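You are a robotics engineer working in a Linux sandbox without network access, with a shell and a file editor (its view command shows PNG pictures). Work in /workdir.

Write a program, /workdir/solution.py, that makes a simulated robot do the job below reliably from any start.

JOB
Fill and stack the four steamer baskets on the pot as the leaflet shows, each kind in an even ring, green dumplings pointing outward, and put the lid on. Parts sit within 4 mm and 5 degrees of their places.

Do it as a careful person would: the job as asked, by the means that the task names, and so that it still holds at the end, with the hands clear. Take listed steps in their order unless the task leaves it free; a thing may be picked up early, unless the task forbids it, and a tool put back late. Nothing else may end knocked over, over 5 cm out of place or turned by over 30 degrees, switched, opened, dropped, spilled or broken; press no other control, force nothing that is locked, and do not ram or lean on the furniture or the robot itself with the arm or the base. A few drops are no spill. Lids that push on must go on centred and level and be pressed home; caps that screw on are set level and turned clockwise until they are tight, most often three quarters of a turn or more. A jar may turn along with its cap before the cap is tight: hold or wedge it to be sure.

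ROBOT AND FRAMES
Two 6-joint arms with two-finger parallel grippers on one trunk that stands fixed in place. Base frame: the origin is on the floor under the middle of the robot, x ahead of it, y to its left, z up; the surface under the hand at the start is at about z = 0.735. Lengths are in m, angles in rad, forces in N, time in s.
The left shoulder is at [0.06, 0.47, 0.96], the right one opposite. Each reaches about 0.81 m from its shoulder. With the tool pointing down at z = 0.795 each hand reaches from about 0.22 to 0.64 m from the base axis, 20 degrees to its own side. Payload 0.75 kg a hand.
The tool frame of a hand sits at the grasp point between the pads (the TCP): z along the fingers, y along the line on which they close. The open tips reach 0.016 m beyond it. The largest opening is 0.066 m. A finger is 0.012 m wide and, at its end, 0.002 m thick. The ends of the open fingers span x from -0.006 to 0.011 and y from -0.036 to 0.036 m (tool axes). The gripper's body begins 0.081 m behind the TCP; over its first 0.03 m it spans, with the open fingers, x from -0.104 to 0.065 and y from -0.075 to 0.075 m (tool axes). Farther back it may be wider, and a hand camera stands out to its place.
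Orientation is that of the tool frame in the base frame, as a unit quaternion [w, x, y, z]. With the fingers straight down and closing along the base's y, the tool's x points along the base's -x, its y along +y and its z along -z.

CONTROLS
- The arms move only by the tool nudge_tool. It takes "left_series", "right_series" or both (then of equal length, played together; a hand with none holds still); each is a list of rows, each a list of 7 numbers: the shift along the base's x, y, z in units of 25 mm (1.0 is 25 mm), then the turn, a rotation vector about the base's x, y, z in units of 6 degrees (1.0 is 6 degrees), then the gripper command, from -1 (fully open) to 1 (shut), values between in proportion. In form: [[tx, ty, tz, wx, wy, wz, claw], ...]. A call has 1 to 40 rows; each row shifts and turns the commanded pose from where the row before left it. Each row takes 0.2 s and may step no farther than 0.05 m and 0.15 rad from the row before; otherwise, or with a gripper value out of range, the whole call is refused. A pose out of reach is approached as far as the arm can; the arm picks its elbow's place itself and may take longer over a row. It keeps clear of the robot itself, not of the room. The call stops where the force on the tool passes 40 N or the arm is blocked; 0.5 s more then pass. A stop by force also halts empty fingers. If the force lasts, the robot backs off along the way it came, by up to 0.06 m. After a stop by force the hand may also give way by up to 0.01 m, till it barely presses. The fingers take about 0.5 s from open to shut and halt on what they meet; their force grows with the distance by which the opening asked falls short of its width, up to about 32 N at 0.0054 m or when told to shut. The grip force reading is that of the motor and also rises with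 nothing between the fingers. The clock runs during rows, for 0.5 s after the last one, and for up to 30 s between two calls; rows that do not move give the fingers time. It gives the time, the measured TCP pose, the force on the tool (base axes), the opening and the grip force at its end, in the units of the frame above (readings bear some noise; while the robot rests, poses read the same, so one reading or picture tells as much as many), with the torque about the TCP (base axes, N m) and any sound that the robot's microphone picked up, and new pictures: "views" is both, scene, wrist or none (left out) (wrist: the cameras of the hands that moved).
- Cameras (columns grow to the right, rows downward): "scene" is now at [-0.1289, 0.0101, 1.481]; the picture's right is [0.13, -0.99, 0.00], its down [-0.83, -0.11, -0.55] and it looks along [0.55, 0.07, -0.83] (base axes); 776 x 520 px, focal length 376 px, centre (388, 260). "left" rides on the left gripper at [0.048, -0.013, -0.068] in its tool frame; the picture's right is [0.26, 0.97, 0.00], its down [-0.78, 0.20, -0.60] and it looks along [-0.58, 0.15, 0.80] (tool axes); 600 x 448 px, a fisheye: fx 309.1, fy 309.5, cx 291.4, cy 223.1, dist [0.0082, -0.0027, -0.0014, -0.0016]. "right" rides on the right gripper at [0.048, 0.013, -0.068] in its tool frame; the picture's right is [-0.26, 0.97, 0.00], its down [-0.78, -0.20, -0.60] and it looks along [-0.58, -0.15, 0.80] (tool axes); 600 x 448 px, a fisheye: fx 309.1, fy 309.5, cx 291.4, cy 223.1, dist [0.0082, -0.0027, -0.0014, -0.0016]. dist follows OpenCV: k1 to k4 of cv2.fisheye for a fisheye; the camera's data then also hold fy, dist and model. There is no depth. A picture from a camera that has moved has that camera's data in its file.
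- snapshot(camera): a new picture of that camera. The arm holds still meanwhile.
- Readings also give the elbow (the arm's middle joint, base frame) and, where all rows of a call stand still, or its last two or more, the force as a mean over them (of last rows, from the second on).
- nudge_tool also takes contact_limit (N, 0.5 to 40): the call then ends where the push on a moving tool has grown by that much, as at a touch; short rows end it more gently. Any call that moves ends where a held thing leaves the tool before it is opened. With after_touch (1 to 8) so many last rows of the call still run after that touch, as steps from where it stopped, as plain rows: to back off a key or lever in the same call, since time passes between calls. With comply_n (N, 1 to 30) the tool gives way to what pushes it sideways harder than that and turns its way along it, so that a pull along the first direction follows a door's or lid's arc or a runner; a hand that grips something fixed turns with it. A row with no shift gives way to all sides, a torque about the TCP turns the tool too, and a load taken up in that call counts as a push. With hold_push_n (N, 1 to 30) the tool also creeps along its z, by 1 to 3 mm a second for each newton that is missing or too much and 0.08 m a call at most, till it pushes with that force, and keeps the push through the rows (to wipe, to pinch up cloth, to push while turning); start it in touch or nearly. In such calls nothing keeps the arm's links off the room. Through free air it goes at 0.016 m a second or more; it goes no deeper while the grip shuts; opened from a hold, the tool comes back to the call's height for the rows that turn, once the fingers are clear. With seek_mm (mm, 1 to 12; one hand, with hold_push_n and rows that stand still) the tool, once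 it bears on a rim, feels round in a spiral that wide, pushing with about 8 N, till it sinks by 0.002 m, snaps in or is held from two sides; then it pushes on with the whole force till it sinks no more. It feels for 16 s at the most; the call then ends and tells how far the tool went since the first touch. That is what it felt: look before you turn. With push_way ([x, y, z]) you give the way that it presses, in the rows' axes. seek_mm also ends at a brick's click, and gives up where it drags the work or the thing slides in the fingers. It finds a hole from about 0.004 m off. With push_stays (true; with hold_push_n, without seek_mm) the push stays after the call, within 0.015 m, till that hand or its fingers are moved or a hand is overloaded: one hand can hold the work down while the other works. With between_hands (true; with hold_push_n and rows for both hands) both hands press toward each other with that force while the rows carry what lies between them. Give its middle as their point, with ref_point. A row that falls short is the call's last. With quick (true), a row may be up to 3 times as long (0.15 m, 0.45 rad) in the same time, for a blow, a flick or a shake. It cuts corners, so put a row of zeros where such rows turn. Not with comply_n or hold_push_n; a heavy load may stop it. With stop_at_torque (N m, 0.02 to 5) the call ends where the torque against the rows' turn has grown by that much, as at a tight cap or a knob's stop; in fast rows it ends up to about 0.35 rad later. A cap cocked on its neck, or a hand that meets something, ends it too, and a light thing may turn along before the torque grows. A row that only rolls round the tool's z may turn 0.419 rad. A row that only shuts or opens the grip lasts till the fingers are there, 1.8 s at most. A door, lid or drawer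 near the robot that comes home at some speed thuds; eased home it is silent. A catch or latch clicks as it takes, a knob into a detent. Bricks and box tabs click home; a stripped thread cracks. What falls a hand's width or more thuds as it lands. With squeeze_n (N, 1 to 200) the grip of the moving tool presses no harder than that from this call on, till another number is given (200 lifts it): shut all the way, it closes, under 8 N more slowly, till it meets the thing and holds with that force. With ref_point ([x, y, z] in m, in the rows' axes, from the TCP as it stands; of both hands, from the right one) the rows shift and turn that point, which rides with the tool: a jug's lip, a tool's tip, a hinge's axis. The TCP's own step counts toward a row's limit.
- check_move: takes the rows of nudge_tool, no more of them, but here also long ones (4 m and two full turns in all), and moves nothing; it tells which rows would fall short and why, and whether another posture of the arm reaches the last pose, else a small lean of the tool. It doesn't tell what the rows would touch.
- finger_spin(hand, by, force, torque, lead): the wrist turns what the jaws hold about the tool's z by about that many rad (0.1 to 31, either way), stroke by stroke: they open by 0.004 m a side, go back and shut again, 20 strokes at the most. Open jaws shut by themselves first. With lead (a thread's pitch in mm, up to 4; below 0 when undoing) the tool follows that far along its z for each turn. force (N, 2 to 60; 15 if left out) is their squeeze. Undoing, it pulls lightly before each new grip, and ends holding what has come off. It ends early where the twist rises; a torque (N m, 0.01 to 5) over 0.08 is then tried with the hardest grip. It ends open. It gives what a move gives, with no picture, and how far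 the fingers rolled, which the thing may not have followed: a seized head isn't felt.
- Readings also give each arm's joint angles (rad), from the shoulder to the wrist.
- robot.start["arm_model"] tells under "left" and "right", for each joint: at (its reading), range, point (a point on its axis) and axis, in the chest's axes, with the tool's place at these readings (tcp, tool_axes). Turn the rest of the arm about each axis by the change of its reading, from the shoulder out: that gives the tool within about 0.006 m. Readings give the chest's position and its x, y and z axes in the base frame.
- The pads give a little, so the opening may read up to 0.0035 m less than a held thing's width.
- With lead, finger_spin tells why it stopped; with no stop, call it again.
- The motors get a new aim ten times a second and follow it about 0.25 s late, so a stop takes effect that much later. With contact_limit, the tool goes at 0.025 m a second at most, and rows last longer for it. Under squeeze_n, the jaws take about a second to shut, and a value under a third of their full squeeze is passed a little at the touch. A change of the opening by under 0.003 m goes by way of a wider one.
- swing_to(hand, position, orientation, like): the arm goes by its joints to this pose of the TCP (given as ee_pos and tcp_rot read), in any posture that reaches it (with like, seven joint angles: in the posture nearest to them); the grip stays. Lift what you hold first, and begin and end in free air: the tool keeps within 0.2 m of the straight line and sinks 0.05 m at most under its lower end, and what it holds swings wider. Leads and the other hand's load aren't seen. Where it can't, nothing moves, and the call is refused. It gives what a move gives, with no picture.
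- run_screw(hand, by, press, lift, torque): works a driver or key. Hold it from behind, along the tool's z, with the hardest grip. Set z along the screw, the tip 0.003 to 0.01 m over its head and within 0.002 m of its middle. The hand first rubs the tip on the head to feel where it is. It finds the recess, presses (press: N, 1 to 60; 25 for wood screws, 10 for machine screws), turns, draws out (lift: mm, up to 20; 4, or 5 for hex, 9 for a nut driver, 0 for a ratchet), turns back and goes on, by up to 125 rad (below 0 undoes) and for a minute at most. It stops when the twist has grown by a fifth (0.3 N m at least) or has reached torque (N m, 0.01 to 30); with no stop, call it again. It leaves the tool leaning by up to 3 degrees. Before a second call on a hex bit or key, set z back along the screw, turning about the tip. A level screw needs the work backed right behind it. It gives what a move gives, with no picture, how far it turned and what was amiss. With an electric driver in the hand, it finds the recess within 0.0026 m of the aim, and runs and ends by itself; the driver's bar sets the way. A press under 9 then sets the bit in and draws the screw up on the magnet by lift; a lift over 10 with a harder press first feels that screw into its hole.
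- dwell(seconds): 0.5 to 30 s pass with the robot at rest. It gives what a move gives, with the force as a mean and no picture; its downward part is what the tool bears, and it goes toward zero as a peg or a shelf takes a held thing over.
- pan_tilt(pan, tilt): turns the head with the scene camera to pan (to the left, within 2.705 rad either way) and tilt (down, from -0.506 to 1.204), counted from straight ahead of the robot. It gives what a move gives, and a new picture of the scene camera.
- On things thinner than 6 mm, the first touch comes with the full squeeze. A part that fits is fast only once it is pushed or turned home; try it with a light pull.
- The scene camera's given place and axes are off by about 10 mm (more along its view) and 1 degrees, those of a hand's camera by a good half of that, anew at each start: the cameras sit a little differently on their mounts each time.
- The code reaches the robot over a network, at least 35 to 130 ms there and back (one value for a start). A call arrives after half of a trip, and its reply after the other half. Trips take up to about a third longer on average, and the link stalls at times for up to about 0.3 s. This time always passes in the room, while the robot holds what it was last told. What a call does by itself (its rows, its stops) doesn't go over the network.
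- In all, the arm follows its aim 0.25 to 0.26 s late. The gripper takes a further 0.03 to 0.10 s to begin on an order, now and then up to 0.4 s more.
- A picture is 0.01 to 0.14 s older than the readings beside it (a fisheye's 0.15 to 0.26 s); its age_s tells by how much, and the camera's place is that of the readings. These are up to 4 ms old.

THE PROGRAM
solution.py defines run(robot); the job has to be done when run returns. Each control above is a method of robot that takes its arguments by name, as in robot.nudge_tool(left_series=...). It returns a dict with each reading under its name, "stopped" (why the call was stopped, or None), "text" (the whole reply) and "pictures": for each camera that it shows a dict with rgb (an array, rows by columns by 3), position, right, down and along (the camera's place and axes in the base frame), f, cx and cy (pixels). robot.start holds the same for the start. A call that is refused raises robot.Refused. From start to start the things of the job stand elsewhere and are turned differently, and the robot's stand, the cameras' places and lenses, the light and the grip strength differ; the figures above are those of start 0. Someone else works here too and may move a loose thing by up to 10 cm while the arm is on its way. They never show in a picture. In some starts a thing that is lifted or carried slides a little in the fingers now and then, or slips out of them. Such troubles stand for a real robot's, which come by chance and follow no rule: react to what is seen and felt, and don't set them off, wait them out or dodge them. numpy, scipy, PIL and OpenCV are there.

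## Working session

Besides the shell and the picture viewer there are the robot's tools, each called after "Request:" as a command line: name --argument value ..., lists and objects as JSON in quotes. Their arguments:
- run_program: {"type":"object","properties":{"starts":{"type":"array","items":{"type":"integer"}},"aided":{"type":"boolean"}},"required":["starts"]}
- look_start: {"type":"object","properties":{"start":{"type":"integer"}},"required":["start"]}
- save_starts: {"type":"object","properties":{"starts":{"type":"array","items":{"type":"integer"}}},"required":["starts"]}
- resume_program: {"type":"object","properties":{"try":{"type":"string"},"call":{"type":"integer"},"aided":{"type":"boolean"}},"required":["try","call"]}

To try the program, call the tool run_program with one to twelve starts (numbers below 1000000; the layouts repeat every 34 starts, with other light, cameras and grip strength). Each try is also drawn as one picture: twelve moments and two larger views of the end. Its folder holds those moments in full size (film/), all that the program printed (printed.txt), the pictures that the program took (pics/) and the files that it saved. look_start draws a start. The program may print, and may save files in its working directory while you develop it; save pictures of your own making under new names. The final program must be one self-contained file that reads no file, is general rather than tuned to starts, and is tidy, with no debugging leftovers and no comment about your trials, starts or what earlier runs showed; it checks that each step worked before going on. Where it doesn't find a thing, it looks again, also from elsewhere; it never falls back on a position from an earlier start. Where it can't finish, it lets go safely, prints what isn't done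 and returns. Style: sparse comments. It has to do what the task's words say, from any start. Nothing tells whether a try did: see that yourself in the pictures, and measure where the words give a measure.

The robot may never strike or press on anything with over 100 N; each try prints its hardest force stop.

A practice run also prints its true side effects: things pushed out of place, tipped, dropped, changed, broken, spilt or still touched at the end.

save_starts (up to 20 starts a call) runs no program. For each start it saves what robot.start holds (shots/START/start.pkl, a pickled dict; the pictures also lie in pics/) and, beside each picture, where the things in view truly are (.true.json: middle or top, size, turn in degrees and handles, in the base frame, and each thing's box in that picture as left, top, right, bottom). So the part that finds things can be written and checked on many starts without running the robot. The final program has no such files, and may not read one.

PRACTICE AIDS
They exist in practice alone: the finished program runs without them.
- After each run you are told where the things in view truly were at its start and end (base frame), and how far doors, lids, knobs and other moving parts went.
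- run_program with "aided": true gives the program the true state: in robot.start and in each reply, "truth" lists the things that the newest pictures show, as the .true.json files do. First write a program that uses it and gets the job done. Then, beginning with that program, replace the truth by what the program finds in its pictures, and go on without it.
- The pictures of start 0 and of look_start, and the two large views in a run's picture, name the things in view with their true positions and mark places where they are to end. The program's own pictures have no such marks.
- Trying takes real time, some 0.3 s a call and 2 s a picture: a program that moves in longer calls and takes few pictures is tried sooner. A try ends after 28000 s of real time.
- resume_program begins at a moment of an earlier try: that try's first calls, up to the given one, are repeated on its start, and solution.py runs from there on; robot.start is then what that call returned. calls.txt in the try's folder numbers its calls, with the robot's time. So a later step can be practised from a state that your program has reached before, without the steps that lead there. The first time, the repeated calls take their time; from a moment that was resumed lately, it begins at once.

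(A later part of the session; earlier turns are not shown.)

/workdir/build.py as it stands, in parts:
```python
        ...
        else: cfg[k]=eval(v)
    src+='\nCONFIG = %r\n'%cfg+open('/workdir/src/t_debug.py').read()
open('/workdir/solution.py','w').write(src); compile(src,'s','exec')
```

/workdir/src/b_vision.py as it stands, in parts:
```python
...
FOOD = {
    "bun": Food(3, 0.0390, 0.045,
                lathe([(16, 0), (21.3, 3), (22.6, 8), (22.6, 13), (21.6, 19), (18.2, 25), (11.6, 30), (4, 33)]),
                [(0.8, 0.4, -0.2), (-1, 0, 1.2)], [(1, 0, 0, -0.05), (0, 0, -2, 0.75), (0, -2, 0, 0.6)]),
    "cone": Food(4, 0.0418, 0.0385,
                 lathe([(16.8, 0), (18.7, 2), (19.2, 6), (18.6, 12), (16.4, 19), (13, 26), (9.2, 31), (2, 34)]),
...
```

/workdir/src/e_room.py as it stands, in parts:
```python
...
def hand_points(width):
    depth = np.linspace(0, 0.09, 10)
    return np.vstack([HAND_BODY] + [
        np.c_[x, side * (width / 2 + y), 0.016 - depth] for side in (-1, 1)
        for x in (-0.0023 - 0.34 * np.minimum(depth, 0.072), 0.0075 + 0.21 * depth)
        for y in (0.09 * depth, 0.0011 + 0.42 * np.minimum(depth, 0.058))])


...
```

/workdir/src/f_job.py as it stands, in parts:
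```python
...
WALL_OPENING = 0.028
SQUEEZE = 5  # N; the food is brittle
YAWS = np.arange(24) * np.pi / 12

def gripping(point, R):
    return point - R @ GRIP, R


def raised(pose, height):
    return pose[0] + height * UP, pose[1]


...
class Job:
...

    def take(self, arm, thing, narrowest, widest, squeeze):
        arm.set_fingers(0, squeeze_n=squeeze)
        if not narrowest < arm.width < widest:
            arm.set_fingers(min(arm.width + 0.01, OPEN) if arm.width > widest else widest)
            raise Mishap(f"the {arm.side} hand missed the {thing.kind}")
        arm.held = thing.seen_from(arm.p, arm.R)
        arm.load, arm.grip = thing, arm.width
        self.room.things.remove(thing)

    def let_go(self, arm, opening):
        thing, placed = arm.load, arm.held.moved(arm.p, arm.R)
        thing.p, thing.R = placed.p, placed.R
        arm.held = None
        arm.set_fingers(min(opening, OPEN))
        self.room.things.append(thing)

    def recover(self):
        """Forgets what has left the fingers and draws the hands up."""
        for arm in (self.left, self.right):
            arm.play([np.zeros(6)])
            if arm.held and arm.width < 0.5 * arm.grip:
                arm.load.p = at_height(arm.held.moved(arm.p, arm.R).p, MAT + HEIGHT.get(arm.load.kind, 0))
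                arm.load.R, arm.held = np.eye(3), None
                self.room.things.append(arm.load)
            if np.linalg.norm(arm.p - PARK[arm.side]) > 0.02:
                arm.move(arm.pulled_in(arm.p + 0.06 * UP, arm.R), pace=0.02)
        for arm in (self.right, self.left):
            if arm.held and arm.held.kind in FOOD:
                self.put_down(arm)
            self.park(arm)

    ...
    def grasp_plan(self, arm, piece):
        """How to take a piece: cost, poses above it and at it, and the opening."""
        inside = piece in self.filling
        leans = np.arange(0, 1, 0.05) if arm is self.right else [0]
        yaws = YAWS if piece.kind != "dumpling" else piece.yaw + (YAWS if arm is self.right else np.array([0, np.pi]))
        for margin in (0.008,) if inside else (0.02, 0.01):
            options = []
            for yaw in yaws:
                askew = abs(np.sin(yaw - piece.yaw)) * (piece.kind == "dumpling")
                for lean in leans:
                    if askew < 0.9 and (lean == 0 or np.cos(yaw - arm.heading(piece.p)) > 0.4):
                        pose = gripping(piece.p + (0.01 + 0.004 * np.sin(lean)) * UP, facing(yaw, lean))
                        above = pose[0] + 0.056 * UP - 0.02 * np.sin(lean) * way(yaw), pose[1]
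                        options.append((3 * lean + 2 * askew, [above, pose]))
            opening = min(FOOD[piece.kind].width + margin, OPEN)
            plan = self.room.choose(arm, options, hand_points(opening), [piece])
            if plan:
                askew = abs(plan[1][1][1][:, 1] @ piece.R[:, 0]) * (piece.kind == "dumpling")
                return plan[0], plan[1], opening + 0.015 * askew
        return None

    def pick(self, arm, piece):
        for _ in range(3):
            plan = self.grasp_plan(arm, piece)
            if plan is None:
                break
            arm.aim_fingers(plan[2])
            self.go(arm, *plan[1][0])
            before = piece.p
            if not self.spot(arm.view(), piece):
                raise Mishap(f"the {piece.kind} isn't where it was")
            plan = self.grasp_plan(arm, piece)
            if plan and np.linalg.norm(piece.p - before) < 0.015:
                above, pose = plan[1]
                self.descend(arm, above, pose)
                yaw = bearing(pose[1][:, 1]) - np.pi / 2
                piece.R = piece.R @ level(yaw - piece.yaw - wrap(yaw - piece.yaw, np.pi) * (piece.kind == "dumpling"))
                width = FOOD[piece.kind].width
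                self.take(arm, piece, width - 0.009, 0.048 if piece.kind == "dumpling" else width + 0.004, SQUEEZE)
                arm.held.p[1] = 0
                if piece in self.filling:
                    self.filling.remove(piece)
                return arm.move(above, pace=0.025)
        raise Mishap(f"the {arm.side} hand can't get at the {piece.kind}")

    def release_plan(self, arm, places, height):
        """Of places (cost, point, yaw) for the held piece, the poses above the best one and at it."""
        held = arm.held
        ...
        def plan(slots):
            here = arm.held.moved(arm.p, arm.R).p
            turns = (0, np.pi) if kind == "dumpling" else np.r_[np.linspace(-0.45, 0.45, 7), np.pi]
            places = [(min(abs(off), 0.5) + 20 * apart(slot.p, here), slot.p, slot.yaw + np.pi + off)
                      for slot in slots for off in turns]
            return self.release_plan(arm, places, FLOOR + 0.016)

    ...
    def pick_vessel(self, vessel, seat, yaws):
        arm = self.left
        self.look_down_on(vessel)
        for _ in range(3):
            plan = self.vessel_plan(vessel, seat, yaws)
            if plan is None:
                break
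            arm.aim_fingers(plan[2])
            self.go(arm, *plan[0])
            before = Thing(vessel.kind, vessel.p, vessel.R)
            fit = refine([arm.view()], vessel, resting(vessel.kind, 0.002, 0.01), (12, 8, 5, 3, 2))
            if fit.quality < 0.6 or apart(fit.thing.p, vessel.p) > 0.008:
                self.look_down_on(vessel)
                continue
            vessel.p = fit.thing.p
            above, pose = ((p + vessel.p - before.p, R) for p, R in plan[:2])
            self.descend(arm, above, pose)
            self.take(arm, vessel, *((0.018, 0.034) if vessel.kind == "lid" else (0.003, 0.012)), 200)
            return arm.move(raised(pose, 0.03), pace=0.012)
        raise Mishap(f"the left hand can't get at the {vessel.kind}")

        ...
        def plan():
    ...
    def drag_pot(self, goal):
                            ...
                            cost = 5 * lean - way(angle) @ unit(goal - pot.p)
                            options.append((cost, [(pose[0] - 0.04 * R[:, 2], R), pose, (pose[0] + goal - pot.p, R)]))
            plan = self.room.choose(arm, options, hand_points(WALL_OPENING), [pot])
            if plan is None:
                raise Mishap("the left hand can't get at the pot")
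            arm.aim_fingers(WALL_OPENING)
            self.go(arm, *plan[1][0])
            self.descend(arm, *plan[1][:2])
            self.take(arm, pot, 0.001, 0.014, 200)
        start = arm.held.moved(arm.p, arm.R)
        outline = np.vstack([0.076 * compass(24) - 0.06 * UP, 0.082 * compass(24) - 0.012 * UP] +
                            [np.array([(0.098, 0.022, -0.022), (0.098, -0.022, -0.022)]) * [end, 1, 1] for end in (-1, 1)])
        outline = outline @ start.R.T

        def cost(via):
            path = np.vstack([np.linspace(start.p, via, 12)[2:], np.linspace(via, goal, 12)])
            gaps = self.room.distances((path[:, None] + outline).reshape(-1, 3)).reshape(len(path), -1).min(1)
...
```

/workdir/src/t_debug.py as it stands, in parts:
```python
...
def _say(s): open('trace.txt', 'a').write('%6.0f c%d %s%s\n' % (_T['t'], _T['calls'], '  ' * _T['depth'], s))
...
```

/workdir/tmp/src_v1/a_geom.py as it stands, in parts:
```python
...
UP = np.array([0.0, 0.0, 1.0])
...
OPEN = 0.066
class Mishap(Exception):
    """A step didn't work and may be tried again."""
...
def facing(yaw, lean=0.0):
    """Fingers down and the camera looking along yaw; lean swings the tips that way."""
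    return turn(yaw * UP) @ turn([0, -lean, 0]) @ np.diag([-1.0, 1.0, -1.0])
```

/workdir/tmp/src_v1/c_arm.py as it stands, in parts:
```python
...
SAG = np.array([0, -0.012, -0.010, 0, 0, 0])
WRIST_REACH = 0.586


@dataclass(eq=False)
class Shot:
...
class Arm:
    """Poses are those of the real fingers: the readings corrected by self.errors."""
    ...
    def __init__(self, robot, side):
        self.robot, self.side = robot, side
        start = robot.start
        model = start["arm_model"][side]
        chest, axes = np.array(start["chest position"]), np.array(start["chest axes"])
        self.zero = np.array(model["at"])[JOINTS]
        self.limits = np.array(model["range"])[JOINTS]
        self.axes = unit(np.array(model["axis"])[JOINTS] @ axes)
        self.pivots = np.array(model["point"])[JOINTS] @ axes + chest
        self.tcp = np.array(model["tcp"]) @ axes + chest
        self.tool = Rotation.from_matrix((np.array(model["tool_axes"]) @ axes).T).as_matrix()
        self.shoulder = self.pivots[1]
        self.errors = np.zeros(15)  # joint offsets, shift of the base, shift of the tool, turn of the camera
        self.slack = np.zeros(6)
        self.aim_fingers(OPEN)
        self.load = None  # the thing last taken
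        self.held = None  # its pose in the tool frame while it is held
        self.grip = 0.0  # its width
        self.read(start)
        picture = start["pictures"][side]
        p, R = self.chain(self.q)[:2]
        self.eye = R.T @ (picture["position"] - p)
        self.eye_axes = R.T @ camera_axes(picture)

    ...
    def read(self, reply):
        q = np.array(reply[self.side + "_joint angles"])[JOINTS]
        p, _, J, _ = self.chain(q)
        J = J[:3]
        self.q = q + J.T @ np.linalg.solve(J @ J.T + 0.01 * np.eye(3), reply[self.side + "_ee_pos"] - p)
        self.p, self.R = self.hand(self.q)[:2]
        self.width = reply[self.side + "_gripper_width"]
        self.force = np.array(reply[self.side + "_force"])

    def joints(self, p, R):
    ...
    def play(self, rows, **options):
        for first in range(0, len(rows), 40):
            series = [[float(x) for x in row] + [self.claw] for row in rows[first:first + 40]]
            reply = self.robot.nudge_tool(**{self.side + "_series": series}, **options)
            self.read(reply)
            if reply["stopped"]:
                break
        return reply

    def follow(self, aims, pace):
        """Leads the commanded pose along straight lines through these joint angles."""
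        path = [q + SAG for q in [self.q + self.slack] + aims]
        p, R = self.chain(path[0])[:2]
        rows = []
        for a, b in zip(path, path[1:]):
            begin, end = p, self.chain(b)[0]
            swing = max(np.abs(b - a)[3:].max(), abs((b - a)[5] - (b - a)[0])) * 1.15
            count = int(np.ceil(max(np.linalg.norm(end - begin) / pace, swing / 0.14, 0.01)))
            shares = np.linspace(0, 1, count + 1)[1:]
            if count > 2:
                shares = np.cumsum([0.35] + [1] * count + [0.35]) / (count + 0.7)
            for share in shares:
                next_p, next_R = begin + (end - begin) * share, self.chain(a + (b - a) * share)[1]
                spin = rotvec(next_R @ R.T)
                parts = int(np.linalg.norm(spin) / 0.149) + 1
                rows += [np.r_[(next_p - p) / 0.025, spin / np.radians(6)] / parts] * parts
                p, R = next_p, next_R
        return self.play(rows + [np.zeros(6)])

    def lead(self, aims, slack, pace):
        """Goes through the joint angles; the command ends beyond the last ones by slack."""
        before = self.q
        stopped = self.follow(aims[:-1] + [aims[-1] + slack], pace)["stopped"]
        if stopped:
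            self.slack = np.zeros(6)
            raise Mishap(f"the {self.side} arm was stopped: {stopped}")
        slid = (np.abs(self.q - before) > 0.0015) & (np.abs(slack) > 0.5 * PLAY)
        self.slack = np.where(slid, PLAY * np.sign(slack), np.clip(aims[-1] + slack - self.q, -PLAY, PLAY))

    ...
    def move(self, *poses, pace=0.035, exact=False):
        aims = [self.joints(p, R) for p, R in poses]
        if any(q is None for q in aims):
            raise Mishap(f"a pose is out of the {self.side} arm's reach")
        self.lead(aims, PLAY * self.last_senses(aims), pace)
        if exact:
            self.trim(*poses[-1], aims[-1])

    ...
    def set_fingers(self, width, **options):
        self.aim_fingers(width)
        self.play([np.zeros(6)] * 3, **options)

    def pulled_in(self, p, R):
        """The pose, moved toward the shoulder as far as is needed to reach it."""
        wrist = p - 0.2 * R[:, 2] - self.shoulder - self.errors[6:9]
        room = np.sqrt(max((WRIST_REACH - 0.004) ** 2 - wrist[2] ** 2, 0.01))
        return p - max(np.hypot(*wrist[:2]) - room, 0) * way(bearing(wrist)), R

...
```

```bash
cd /workdir; python3 - <<'EOF'
import re
def sub(f,a,b,n=1):
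    s=open(f).read(); assert s.count(a)>=1,(f,a); open(f,'w').write(s.replace(a,b) if n==0 else s.replace(a,b,n))
A='src/c_arm.py'; J='src/f_job.py'; E='src/e_room.py'
sub(A,'''WRIST_REACH = 0.586
''','''WRIST_REACH = 0.586
FINGER_STEP = 0.001
FINGER_STIFFNESS = 3300  # N/m
''')
sub(A,'''        self.force = np.array(reply[self.side + "_force"])
''','''        self.squeeze = reply[self.side + "_grip_force"]
        self.force = np.array(reply[self.side + "_force"])
''')
sub(A,'''            self.read(reply)
            if reply["stopped"]:
                break
        return reply
''','''            self.read(reply)
            if reply["stopped"]:
                self.slack = np.zeros(6)
                self.slipped |= "left the tool" in reply["stopped"]
                raise Mishap(f"the {self.side} arm was {reply['stopped']}")

    def rest(self):
        self.play([np.zeros(6)])
''')
sub(A,"        return self.play(rows + [np.zeros(6)])","        self.play(rows + [np.zeros(6)])")
sub(A,'''        stopped = self.follow(aims[:-1] + [aims[-1] + slack], pace)["stopped"]
        if stopped:
            self.slack = np.zeros(6)
            raise Mishap(f"the {self.side} arm was stopped: {stopped}")
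''','''        self.follow(aims[:-1] + [aims[-1] + slack], pace)
''')
sub(A,'''        self.grip = 0.0  # its width
''','''        self.grip = 0.0  # its width
        self.slipped = False
''')
sub(A,'''    def pulled_in(self''','''    def mean_squeeze(self):
        before = self.squeeze
        self.rest()
        return (before + self.squeeze) / 2

    def pinch(self, widest, narrowest):
        """Closes on a brittle thing till it is just held.

        The fingers stop only on a coarse grid, which shifts a little with every small change of the opening.
        """
        aim = widest - 0.0002
        for k in range(150):
            self.set_fingers(aim + 0.004 + 0.002 * (k % 2), squeeze_n=200)
            nearest = aim - 0.0001 - (aim - 0.0001 - self.width) % FINGER_STEP
            if nearest < widest - 0.0006:
                continue
            aim = nearest
            self.set_fingers(aim + 0.00015)
            overlap = (self.mean_squeeze() / FINGER_STIFFNESS + self.width - aim) / 2
            if overlap > 0.00028 or aim < narrowest:
                return
            widest = aim + max(overlap, 0) + 0.00008

    def holds(self):
        if self.held.kind == "cone":
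            return not self.slipped and max(self.mean_squeeze(), self.mean_squeeze()) > 0.35
        return not self.slipped and self.width > 0.5 * self.grip

    def pulled_in(self''')
sub(E,"0.016 - depth]","0.018 - depth]")
sub(J,'''SQUEEZE = 5  # N; the food is brittle
''','''SQUEEZE = 10  # N
''')
sub(J,'''        arm.set_fingers(0, squeeze_n=squeeze)
        if not narrowest < arm.width < widest:
''','''        if thing.kind == "cone":
            arm.pinch(widest, narrowest)
        else:
            arm.set_fingers(0, squeeze_n=squeeze)
        if not narrowest < arm.width < widest:
''')
sub(J,"        arm.load, arm.grip = thing, arm.width\n","        arm.load, arm.grip, arm.slipped = thing, arm.width, False\n")
sub(J,'''            arm.play([np.zeros(6)])
            if arm.held and arm.width < 0.5 * arm.grip:''','''            arm.rest()
            if arm.held and not arm.holds():''')
sub(J,"arm.play([np.zeros(6)])","arm.rest()",0)
sub(J,'''                        pose = gripping(piece.p + (0.01 + 0.004 * np.sin(lean)) * UP, facing(yaw, lean))''',
'''                        pose = gripping(piece.p + (height + 0.004 * np.sin(lean)) * UP, facing(yaw, lean))''')
sub(J,'''        inside = piece in self.filling
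''','''        inside = piece in self.filling
        height = 0.0107 if piece.kind == "cone" else 0.012
''')
sub(J,'''                width = FOOD[piece.kind].width
                self.take(arm, piece, width - 0.009, 0.048 if piece.kind == "dumpling" else width + 0.004, SQUEEZE)
''','''                self.take(arm, piece, *GRIP_WIDTHS[piece.kind], SQUEEZE)
''')
sub(J,'''                return arm.move(above, pace=0.025)
''','''                arm.move(above, pace=0.025)
                if not arm.holds():
                    raise Mishap(f"the {piece.kind} didn't come up")
                return
''')
sub(J,'''YAWS = np''','''GRIP_WIDTHS = {"bun": (0.036, 0.049), "cone": (0.0355, 0.0393), "dumpling": (0.018, 0.048), "purse": (0.025, 0.038),
               "basket": (0.003, 0.012), "lid": (0.018, 0.034), "pot": (0.001, 0.014)}
YAWS = np''')
sub(J,'''    def take(self, arm, thing, narrowest, widest, squeeze):
''','''    def take(self, arm, thing):
        narrowest, widest = GRIP_WIDTHS[thing.kind]
''')
sub(J,"squeeze_n=squeeze)","squeeze_n=SQUEEZE if thing.kind in FOOD else 200)")
sub(J,"self.take(arm, piece, *GRIP_WIDTHS[piece.kind], SQUEEZE)","self.take(arm, piece)")
sub(J,'''self.take(arm, vessel, *((0.018, 0.034) if vessel.kind == "lid" else (0.003, 0.012)), 200)''',"self.take(arm, vessel)")
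sub(J,"self.take(arm, pot, 0.001, 0.014, 200)","self.take(arm, pot)")
sub(J,"arm.set_fingers(min(arm.width + 0.01, OPEN) if arm.width > widest else widest)","arm.set_fingers(min(max(arm.width + 0.01, widest), OPEN))")
EOF
grep -n "stopped\|\.play(" src/[a-s]*.py; sed -n 140,476p src/b_vision.py
```

```text
src/c_arm.py:143:            if reply["stopped"]:
src/c_arm.py:145:                self.slipped |= "left the tool" in reply["stopped"]
src/c_arm.py:146:                raise Mishap(f"the {self.side} arm was {reply['stopped']}")
src/c_arm.py:149:        self.play([np.zeros(6)])
src/c_arm.py:169:        self.play(rows + [np.zeros(6)])
src/c_arm.py:218:        self.play([np.zeros(6)] * 3, **options)
        q = (points - self.eye) @ self.axes
        if self.fisheye is None:
            return self.centre + self.focal * q[..., :2] / np.maximum(q[..., 2:], 1e-3)
        angle = np.arctan2(np.hypot(q[..., 0], q[..., 1]), q[..., 2])
        angle = angle * np.polyval(np.r_[self.fisheye[::-1], 1], np.minimum(angle ** 2, 2))
        return self.centre + self.focal * unit(q[..., :2]) * angle[..., None]

    def hide(self, corners, margin=3):
        """Marks the picture of a convex body as hidden."""
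        share = np.linspace(0, 1, 7)[:, None, None, None]
        pixels = self.project((corners[:, None] * share + corners * (1 - share)).reshape(-1, 3))
        hull = cv2.convexHull(np.clip(pixels, -2000, 2000).round().astype(np.int32))
        cv2.fillConvexPoly(self.hidden, hull, 1)
        cv2.polylines(self.hidden, [hull], True, 1, 2 * margin)

    def sees(self, points):
        return sample(self.hidden, self.project(points)) < 0.1

    def normals(self, points, tangents, outward, finest=0.0008):
        """Pixels of an outline, a step along its normal at each, and how many steps a shift of the point makes."""
        uv = self.project(points)
        slope = np.stack([self.project(points + step) - uv for step in 1e-5 * np.eye(3)], -1) / 1e-5
        normal = unit(np.einsum("nij,nj->ni", slope, tangents))[:, ::-1] * [1, -1]
        gain = np.einsum("ni,nij->nj", normal, slope)
        sign = np.sign((gain * outward).sum(1))[:, None]
        step = np.maximum(1, finest * np.linalg.norm(gain, axis=1, keepdims=True))
        return uv, normal * sign * step, gain * sign / step

    def edges(self, uv, normal, colours, reach):
        """Offset in steps and weight of the best edge along each normal."""
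        steps = np.arange(-reach - 1, reach + 1.1, 0.5)
        line = uv[:, None] + normal[:, None] * steps[:, None]
        profile = sample(self.smooth, line)
        profile = profile / profile.mean(1, keepdims=True) @ np.array(colours).T
        fall = (profile[:, :-2] - profile[:, 2:]).max(2)
        steps, rows = steps[1:-1], np.arange(len(uv))
        peak = (fall >= np.roll(fall, 1, 1)) & (fall >= np.roll(fall, -1, 1))
        merit = (np.minimum(fall, 0.15) + 0.2 * fall) * np.exp(-0.5 * (steps / reach) ** 2) * peak
        best = merit[:, 1:-1].argmax(1) + 1
        a, b, c = (fall[rows, best + k] for k in (-1, 0, 1))
        offset = steps[best] + 0.25 * np.clip((a - c) / np.minimum(a - 2 * b + c, -1e-6), -1, 1)
        visible = sample(self.hidden, np.stack([uv, uv + normal * offset[:, None]], 1)).max(1) < 0.1
        return offset, np.clip((b - 0.01) / 0.05, 0, 1) * peak[rows, best] * visible, visible

    def contrast(self, things, shifts, gap):
        """How well the outline of each thing meets edges after each shift."""
        log = cv2.GaussianBlur(self.log, (0, 0), gap * 0.7)
        scores = []
        for thing in things:
            points, tangents, outward = (part[::2] for part in thing.outline(self.eye))
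            normal = self.normals(points, tangents, outward, 0)[1] * gap
            uv = self.project(points + shifts[:, None])
            fall = ((sample(log, uv - normal) - sample(log, uv + normal)) @ np.array(thing.colours).T).max(2)
            seen = 1 - sample(self.hidden, uv)
            scores.append((np.tanh(fall / 0.2) * seen).sum(1) / np.maximum(seen.sum(1), 0.6 * len(points)))
        return np.array(scores)


@dataclass
class Fit:
    thing: Thing
    quality: float  # share of the visible outline that lies on an edge
    seen: float  # visible share of the outline
    spread: np.ndarray  # covariance of the shift and the turn

    @property
    def good(self):
        return self.quality > 0.55 and self.seen > 0.3


def refine(views, guess, freedom, reaches=(8, 5, 3, 2, 2)):
    """Fits a thing's outline to the edges in the views; freedom is the spread of its shift and turn."""
    freedom = np.diag(freedom) if np.ndim(freedom) == 1 else freedom
    x = np.zeros(freedom.shape[1])
    thing = guess
    for reach in reaches:
        parts = []
        for view in views:
            points, tangents, outward = thing.outline(view.eye)
            uv, normal, gain = view.normals(points, tangents, outward)
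            parts.append((np.c_[gain, np.cross(points - thing.p, gain)] @ freedom,
                          *view.edges(uv, normal, thing.colours, reach)))
        J, offset, strength, visible = (np.concatenate(part) for part in zip(*parts))
        step = np.zeros(len(x))
        for scale in (1, 0.7, 0.5, 0.5, 0.5):
            weight = 0.5 * strength / (1 + ((offset - J @ step) / (scale * reach)) ** 2) ** 2
            H = (J.T * weight) @ J + np.eye(len(x))
            step = np.linalg.solve(H, (J.T * weight) @ offset - x)
        x = x + step
        change = freedom @ x
        thing = Thing(guess.kind, guess.p + change[:3], turn(change[3:]) @ guess.R)
    hits = (strength * (np.abs(offset - J @ step) < 1.3)).sum()
    return Fit(thing, hits / max(visible.sum(), 1), visible.sum() * len(views) / len(visible),
               freedom @ np.linalg.inv(H) @ freedom.T)


def resting(kind, height=0.001, tilt=0.0):
    return np.array([0.03, 0.03, height, tilt, tilt, 0.5 * (kind == "dumpling")])


def search(view, guess, radius, freedom):
    """Finds a thing within radius of the guess, at about its height."""
    scale = view.focal[0] / np.linalg.norm(guess.p - view.eye)
    pitch = max(0.002, 2.0 / scale, radius / 25)
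    ticks = np.arange(-radius, radius + pitch / 2, pitch)
    shifts = np.array([(x, y, 0) for x in ticks for y in ticks if np.hypot(x, y) <= radius])
    yaws = np.arange(8) * np.pi / 8 if guess.kind == "dumpling" else [0]
    turned = [Thing(guess.kind, guess.p, turn(yaw * UP) @ guess.R) for yaw in yaws]
    scores = view.contrast(turned, shifts, np.clip(0.8 * pitch * scale, 1.5, 4))
    scores -= 0.1 * np.linalg.norm(shifts, axis=1) / radius
    fits = []
    for _ in range(3):
        k, best = np.unravel_index(scores.argmax(), scores.shape)
        fits.append(refine([view], Thing(guess.kind, guess.p + shifts[best], turned[k].R), freedom))
        if fits[-1].quality > 0.8 and fits[-1].good:
            break
        scores[:, np.linalg.norm(shifts - shifts[best], axis=1) < 3 * pitch] = -1
    return max(fits, key=lambda fit: fit.quality * min(fit.seen, 0.6))


def finger(corners, side, width):
    return (corners + [0, width / 2, 0]) * [1, side, 1]


def finger_edges(width):
    inner, outer, back, knee, root = FINGER_TIP
    points, tangents, outward = [], [], []
    for side in (-1, 1):
        for a, b, shares, out in ((outer, knee, np.linspace(0.04, 0.7, 20), (1, 0.5, 0.5)),
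                                  (inner, back, np.linspace(0.25, 0.75, 6), (0, -1, 1)),
                                  (back, root, np.linspace(0.04, 0.6, 20), (-1, -1, 0.3))):
            points.append(finger(a + (b - a) * shares[:, None], side, width))
            tangents.append(np.tile(unit(b - a) * [1, side, 1], (len(shares), 1)))
            outward.append(np.tile(np.array(out) * [1, side, 1], (len(shares), 1)))
    return np.vstack(points), np.vstack(tangents), np.vstack(outward)


def locate_eye(pictures, eye, axes, width):
    """Where a hand's camera sits in the tool frame, from the dark fingers that are the same in all pictures."""
    brightest = np.max([picture["rgb"] for picture in pictures], 0)
    view = View(dict(pictures[0], rgb=brightest), (eye, axes))
    points, tangents, outward = finger_edges(width)
    normal = view.normals(points, tangents, outward, 0)[1]
    light = cv2.GaussianBlur(view.log.mean(2), (0, 0), 2)
    ticks = np.arange(-0.022, 0.0221, 0.002)
    shifts = np.stack(np.meshgrid(ticks, ticks, ticks), -1).reshape(-1, 3)
    uv = view.project(points - shifts[:, None])
    score = np.tanh(2 * (sample(light, uv + 5 * normal) - sample(light, uv - 5 * normal))).sum(1)
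    view.eye = eye + shifts[score.argmax()]
    twist, stiffness = np.zeros(3), 150
    for reach in (8, 6, 4, 2, 2):
        uv, normal, gain = view.normals(points, tangents, outward, 0)
        offset, weight, _ = view.edges(uv, normal, -np.array(LIGHT), reach)
        root = np.sqrt(weight / (1 + (offset / reach * 2) ** 2))
        J = -np.c_[gain, np.cross(points - view.eye, gain)] * root[:, None]
        step = np.linalg.lstsq(np.vstack([J, stiffness * np.eye(6)[3:]]), np.r_[offset * root, -stiffness * twist],
                               rcond=None)[0]
        twist += step[3:]
        view.eye, view.axes = view.eye + step[:3], turn(twist) @ axes
    return view.eye, view.axes, np.mean(weight * (np.abs(offset) < 1.5))


# ---------------------------------------------------------------- finding things

CELL = 0.0025
GRID = np.stack(np.meshgrid(np.arange(0.15, 0.85, CELL), np.arange(-0.6, 0.8, CELL), [0.0], indexing="ij"), -1)[:, :, 0]
WARMTH = np.array([1, 0, -1.0])
RIM_OVER_MAT = np.array([0.5, 0.29, -0.1])


def cells_near(p, radius):
    return np.hypot(GRID[..., 0] - p[0], GRID[..., 1] - p[1]) < radius


def from_above(view, z):
    uv = view.project(GRID + z * UP)
    return sample(view.log, uv), 1 - sample(view.hidden, uv)


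def ring_scores(view, kind, z):
    """For each cell, how well a level vessel with its top edge at z fits there."""
    log, seen = from_above(view, z)
    image = (log @ np.array(Thing(kind, UP).colours[0])).astype(np.float32)
    slope = np.stack(np.gradient(image), -1)
    slope *= (seen / np.sqrt((slope ** 2).sum(2) + 0.03 ** 2))[..., None]
    offsets = np.stack(np.indices((81, 81)), -1) * CELL - 40 * CELL
    radius = np.linalg.norm(offsets, axis=2)
    band = sum(sign * np.exp(-0.5 * ((radius - r) / 0.0018) ** 2) for r, _, sign in CIRCLES[kind])
    kernel = -unit(offsets) * (band / np.abs(band).sum())[..., None]
    return sum(cv2.filter2D(slope[..., k], -1, kernel[..., k], borderType=cv2.BORDER_CONSTANT) for k in (0, 1))


def disc_colour(view, centre, inner, outer, percentile=50):
    points = centre + np.linspace(inner, outer, 6)[:, None, None] * compass(24)
    seen = view.sees(points)
    return np.percentile(sample(view.log, view.project(points))[seen], percentile, 0) if seen.any() else np.full(3, np.nan)


def looks_right(view, vessel):
    """The pot isn't wooden, and only the lid has a dark knob."""
    inside = disc_colour(view, vessel.p, 0.03, 0.065)
    knob = (inside - disc_colour(view, vessel.p + KNOB_TOP * UP, 0, 0.007, 75))[1] > 0.35
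    return (inside @ WARMTH > 0.4) != (vessel.kind == "pot") and knob == (vessel.kind == "lid")


def distinct(fits, spacing):
    """The things of the best fits that keep their distance from each other, the best first."""
    kept = []
    for fit in sorted(fits, key=lambda fit: -fit.quality * min(fit.seen, 0.7)):
        if all(apart(fit.thing.p, other.p) > spacing for other in kept):
            kept.append(fit.thing)
    return kept


def find_vessels(views, kind, z=None):
    z = MAT + HEIGHT[kind] if z is None else z
    fits = []
    for view in views:
        scores = ring_scores(view, kind, z)
        for _ in range(10):
            cell = np.unravel_index(scores.argmax(), scores.shape)
            if scores[cell] < 0.15:
                break
            guess = Thing(kind, GRID[cell] + z * UP)
            scores[cells_near(GRID[cell], 0.04)] = 0
            fit = max(refine([view], guess, resting(kind, 0.008, 0.04), (3, 2, 2)),
                      refine([view], guess, resting(kind, 0.012, 0.12), (8, 6, 4, 3, 2, 2)), key=lambda f: f.quality)
            if fit.quality > 0.6 and fit.seen > 0.5 and abs(fit.thing.p[2] - z) < 0.03 and looks_right(view, fit.thing):
                fits.append(fit)
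    return distinct(fits, 0.14)


def slat_angle(view, basket):
    """The direction of a basket's slats, and how clearly they show (0 to 1)."""
    ticks = np.arange(-0.045, 0.0451, 0.001)
    flat = np.stack(np.meshgrid(ticks, ticks, [-FLOOR], indexing="ij"), -1)[:, :, 0]
    points = flat @ basket.R.T + basket.p
    at_rim = points + (view.eye - points) * FLOOR / ((view.eye - basket.p) @ basket.R[:, 2] + FLOOR)
    plain = view.sees(points) & (np.linalg.norm(at_rim - basket.p, axis=2) < 0.068)
    dx, dy = np.gradient(cv2.GaussianBlur(sample(view.log, view.project(points))[..., 0], (0, 0), 1))
    squares = (dx + 1j * dy) ** 2 * cv2.erode(plain.astype(np.uint8), np.ones((5, 5)))
    return basket.yaw + np.angle(squares.sum()) / 2 + np.pi / 2, abs(squares.sum()) / (np.abs(squares).sum() + 0.5)


def lacing(views, basket, yaw):
    """How much the outer wall looks laced at yaw and at a third of a turn either way."""
    total = 0.0
    for view in views:
        for angle in yaw + np.arange(3) * 2 * np.pi / 3:
            wall = basket.p + 0.08 * way(angle + np.radians(np.arange(-12, 12.1, 0.5)))
            wall = wall - np.linspace(0.008, 0.035, 10)[:, None, None] * UP
            if unit(view.eye - wall[5, 24]) @ way(angle) > 0.2 and view.sees(wall).all():
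                shade = np.median(sample(view.log, view.project(wall))[..., 0], 0)
                dip = np.minimum(shade[:-10], shade[10:]) - shade[5:-5]
                total += np.clip(np.minimum(dip[:-16], dip[16:]).max(), 0, 0.1)
    return total


def handle_angle(view, pot):
    """The direction of the line through the pot's handles, and how clearly they show."""
    bar = [(0.094, y, -0.019) for y in np.linspace(-0.016, 0.016, 7)]
    legs = [(x, y, -0.019) for x in np.linspace(0.083, 0.091, 4) for y in (-0.021, 0.021)]
    handle = np.array(bar + legs)
    across = np.array([(0.005, 0, 0)] * len(bar) + [(0, 0.005, 0)] * len(legs))
    yaws = np.radians(np.arange(0, 360, 0.5))
    turns = np.array([turn(yaw * UP).T for yaw in yaws])
    middle, a, b = (sample(view.log, view.project((handle + k * across) @ turns + pot.p)).mean(2) for k in (0, 1, -1))
    points = handle @ turns
    at_rim = points + (view.eye - pot.p - points) * 0.019 / (view.eye[2] - pot.p[2] + 0.019)
    plain = view.sees(points + pot.p) & (np.linalg.norm(at_rim, axis=2) > 0.084)
    dark = (np.tanh(5 * np.maximum(np.minimum(a, b) - middle, 0)) * plain).mean(1)
    score = dark + np.roll(dark, len(yaws) // 2)
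    return yaws[score.argmax()], score.max()


@dataclass
class Field:
    """The part of the mat with the food, between the box at its right and the leaflet at its back."""
    front: float
    back: float
    right: float
    left: float  # of the leaflet

    @property
    def cells(self):
        x, y = GRID[..., 0], GRID[..., 1]
        return (x > self.front - 0.035) & ((x < self.back) | (y > self.left)) & (y > self.right - 0.015)


def find_field(view, lid, pot):
    log = from_above(view, MAT)[0]
    x, y = GRID[:, 0, 0], GRID[0, :, 1]
    rows, columns = (x > lid.p[0] - 0.04) & (x < pot.p[0]), (y < pot.p[1] - 0.14) & (y > pot.p[1] - 0.36)
    off = log - np.median(log[rows][:, columns].reshape(-1, 3), 0)
    grey = np.abs(off - off.mean(2, keepdims=True)).max(2) < 0.1
    mat, paper = grey & (np.abs(off.mean(2)) < 0.42), grey & (off.mean(2) > 0.2)

    def edge(share, ticks):
        outside = np.convolve(share < 0.25, np.ones(3), "valid") == 3
        return ticks[outside.argmax() if outside.any() else -1]

    near, beside = x < x[rows].mean(), y < y[columns].mean()
    white = np.pad(paper[:, columns].mean(1), 30, mode="edge")
    rise = np.convolve(white, np.r_[np.linspace(0.3, 1, 30), 0, -np.linspace(1, 0.3, 30)], "valid")
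    back = x[~near][rise[~near].argmax()]
    sheet = paper[(x > back) & (x < back + 0.15)].mean(0)
    return Field(edge(mat[near][:, columns].mean(1)[::-1], x[near][::-1]), back,
                 edge(mat[rows][:, beside].mean(0)[::-1], y[beside][::-1]), edge(sheet[~beside], y[~beside]))


def likeness(kind, off):
    """How much colours, counted from that of the mat, look like this kind of food."""
    traits = np.stack([off.mean(-1), off[..., 0] - off[..., 1], off[..., 1] - off[..., 2], np.ones(off.shape[:-1])], -1)
    return np.clip((traits @ np.array(FOOD[kind].signs).T).min(-1), -0.05, 0.5)


def find_food(view, kind, allowed, z=MAT, ground=None):
    """The pieces of a kind that stand on the allowed cells at height z."""
    log, seen = from_above(view, z + 0.016)
    if not (allowed & (seen > 0.5)).any():
        return []
    level = likeness(kind, log - (np.median(log[allowed & (seen > 0.5)], 0) if ground is None else ground))
    level = cv2.GaussianBlur(np.nan_to_num(level * seen).astype(np.float32), (0, 0), 0.006 / CELL) * allowed
    fits = []
    for _ in range(FOOD[kind].count + 8):
        cell = np.unravel_index(level.argmax(), level.shape)
        if level[cell] < 0.14:
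            break
        near = cells_near(GRID[cell], 0.03)
        middle = np.average(GRID[near], 0, np.maximum(level[near] - 0.7 * level[cell], 0))
        level[near] = 0
        fit = search(view, Thing(kind, middle + z * UP), 0.012, resting(kind, 0.01))
        if fit.good and allowed[cells_near(fit.thing.p, 0.008)].all():
            fits.append(fit)
    return distinct(fits, 0.02)
```

```bash
cd /workdir; cat > tmp/ed.py <<'EOF'
def sub(f,a,b,n=1):
    f={'A':'src/c_arm.py','J':'src/f_job.py','E':'src/e_room.py','V':'src/b_vision.py','T':'src/t_debug.py','C':'src/d_calibrate.py','G':'src/a_geom.py'}.get(f,f)
    s=open(f).read(); assert s.count(a)>=1,(f,a); assert n==0 or s.count(a)==1,('many',f,a); open(f,'w').write(s.replace(a,b))
EOF
python3 - <<'EOF'
import sys; sys.path.insert(0,'tmp')
from ed import sub
sub('A','''        if self.held.kind == "cone":
            return not self.slipped and max(self.mean_squeeze(), self.mean_squeeze()) > 0.35
''','')
sub('J','''                arm.move(above, pace=0.025)
                if not arm.holds():
                    raise Mishap(f"the {piece.kind} didn't come up")
                return
''','''                arm.move(raised(pose, 0.008), pace=0.01)
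                if max(arm.mean_squeeze(), arm.mean_squeeze()) < 0.5:
                    arm.move(pose, pace=0.01)
                    self.let_go(arm, plan[2])
                    raise Mishap(f"the {piece.kind} didn't come up")
                return arm.move(above, pace=0.025)
''')
sub('T','''def _state(job):''','''_ms = Arm.mean_squeeze
def _msq(self):
    r = _ms(self); _say('sq ask %.2f w %.1f f %.1f' % (self.opening * 1000, self.width * 1000, r)); return r
Arm.mean_squeeze = _msq
def _state(job):''')
EOF
python3 build.py; cat r1.py | head -30
```

```text
from dv import *
def trace_truth(d):
    f=open(d+'/truth.pkl','rb'); out={}
    while True:
        try: c,t=pickle.load(f); out[c]=t
        except EOFError: return out
if __name__=='__main__':
    d='runs/011_start0'; TT=trace_truth(d)
    for n in (77,85,87,89):
        v,T=kept(f'{d}/dbg/{n:04d}_spot.pkl'); a,c=handle_angle(v,T[1]); print(n,round(np.degrees(a),1),round(c,2))
    ims=[]
    for f in sorted(glob.glob(d+'/dbg/*')):
        v,T=kept(f); tag=f.split('/')[-1][:-4]
        if T[0].kind!='bun' or 'food' in tag: continue
        if 'inspect' in tag:
            b=refine([v],T[-1],resting('basket',0.003,0.03)).thing; fs=[search(v,Thing('bun',at_height(t.p,b.p[2]-FLOOR)),0.012,resting('bun',0.0007)) for t in T[:-1]]
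            tr=truths([dict(truth=TT[int(tag[:4])])]); tb=max([t for t in tr if t.kind=='basket'],key=lambda t:t.p[2])
            print(tag,[(round(float(x.quality),2),((x.thing.p-b.p)*1000).round(1).tolist()) for x in fs],'true',[((t.p-tb.p)*1000).round().tolist() for t in tr if t.kind=='bun' and t.p[2]>0.8]); ims.append(show(v,[x.thing for x in fs],1,mask=False)[:300,100:450])
        else:
            x=refine([v],T[0],np.array([.004,.004,.003,.02,.02,0])); print(tag,round(x.quality,2),((x.thing.p-T[0].p)*1000).round(1)); ims.append(show(v,[x.thing],1,mask=False)[:300,100:450])
    sheet(ims,5)
```

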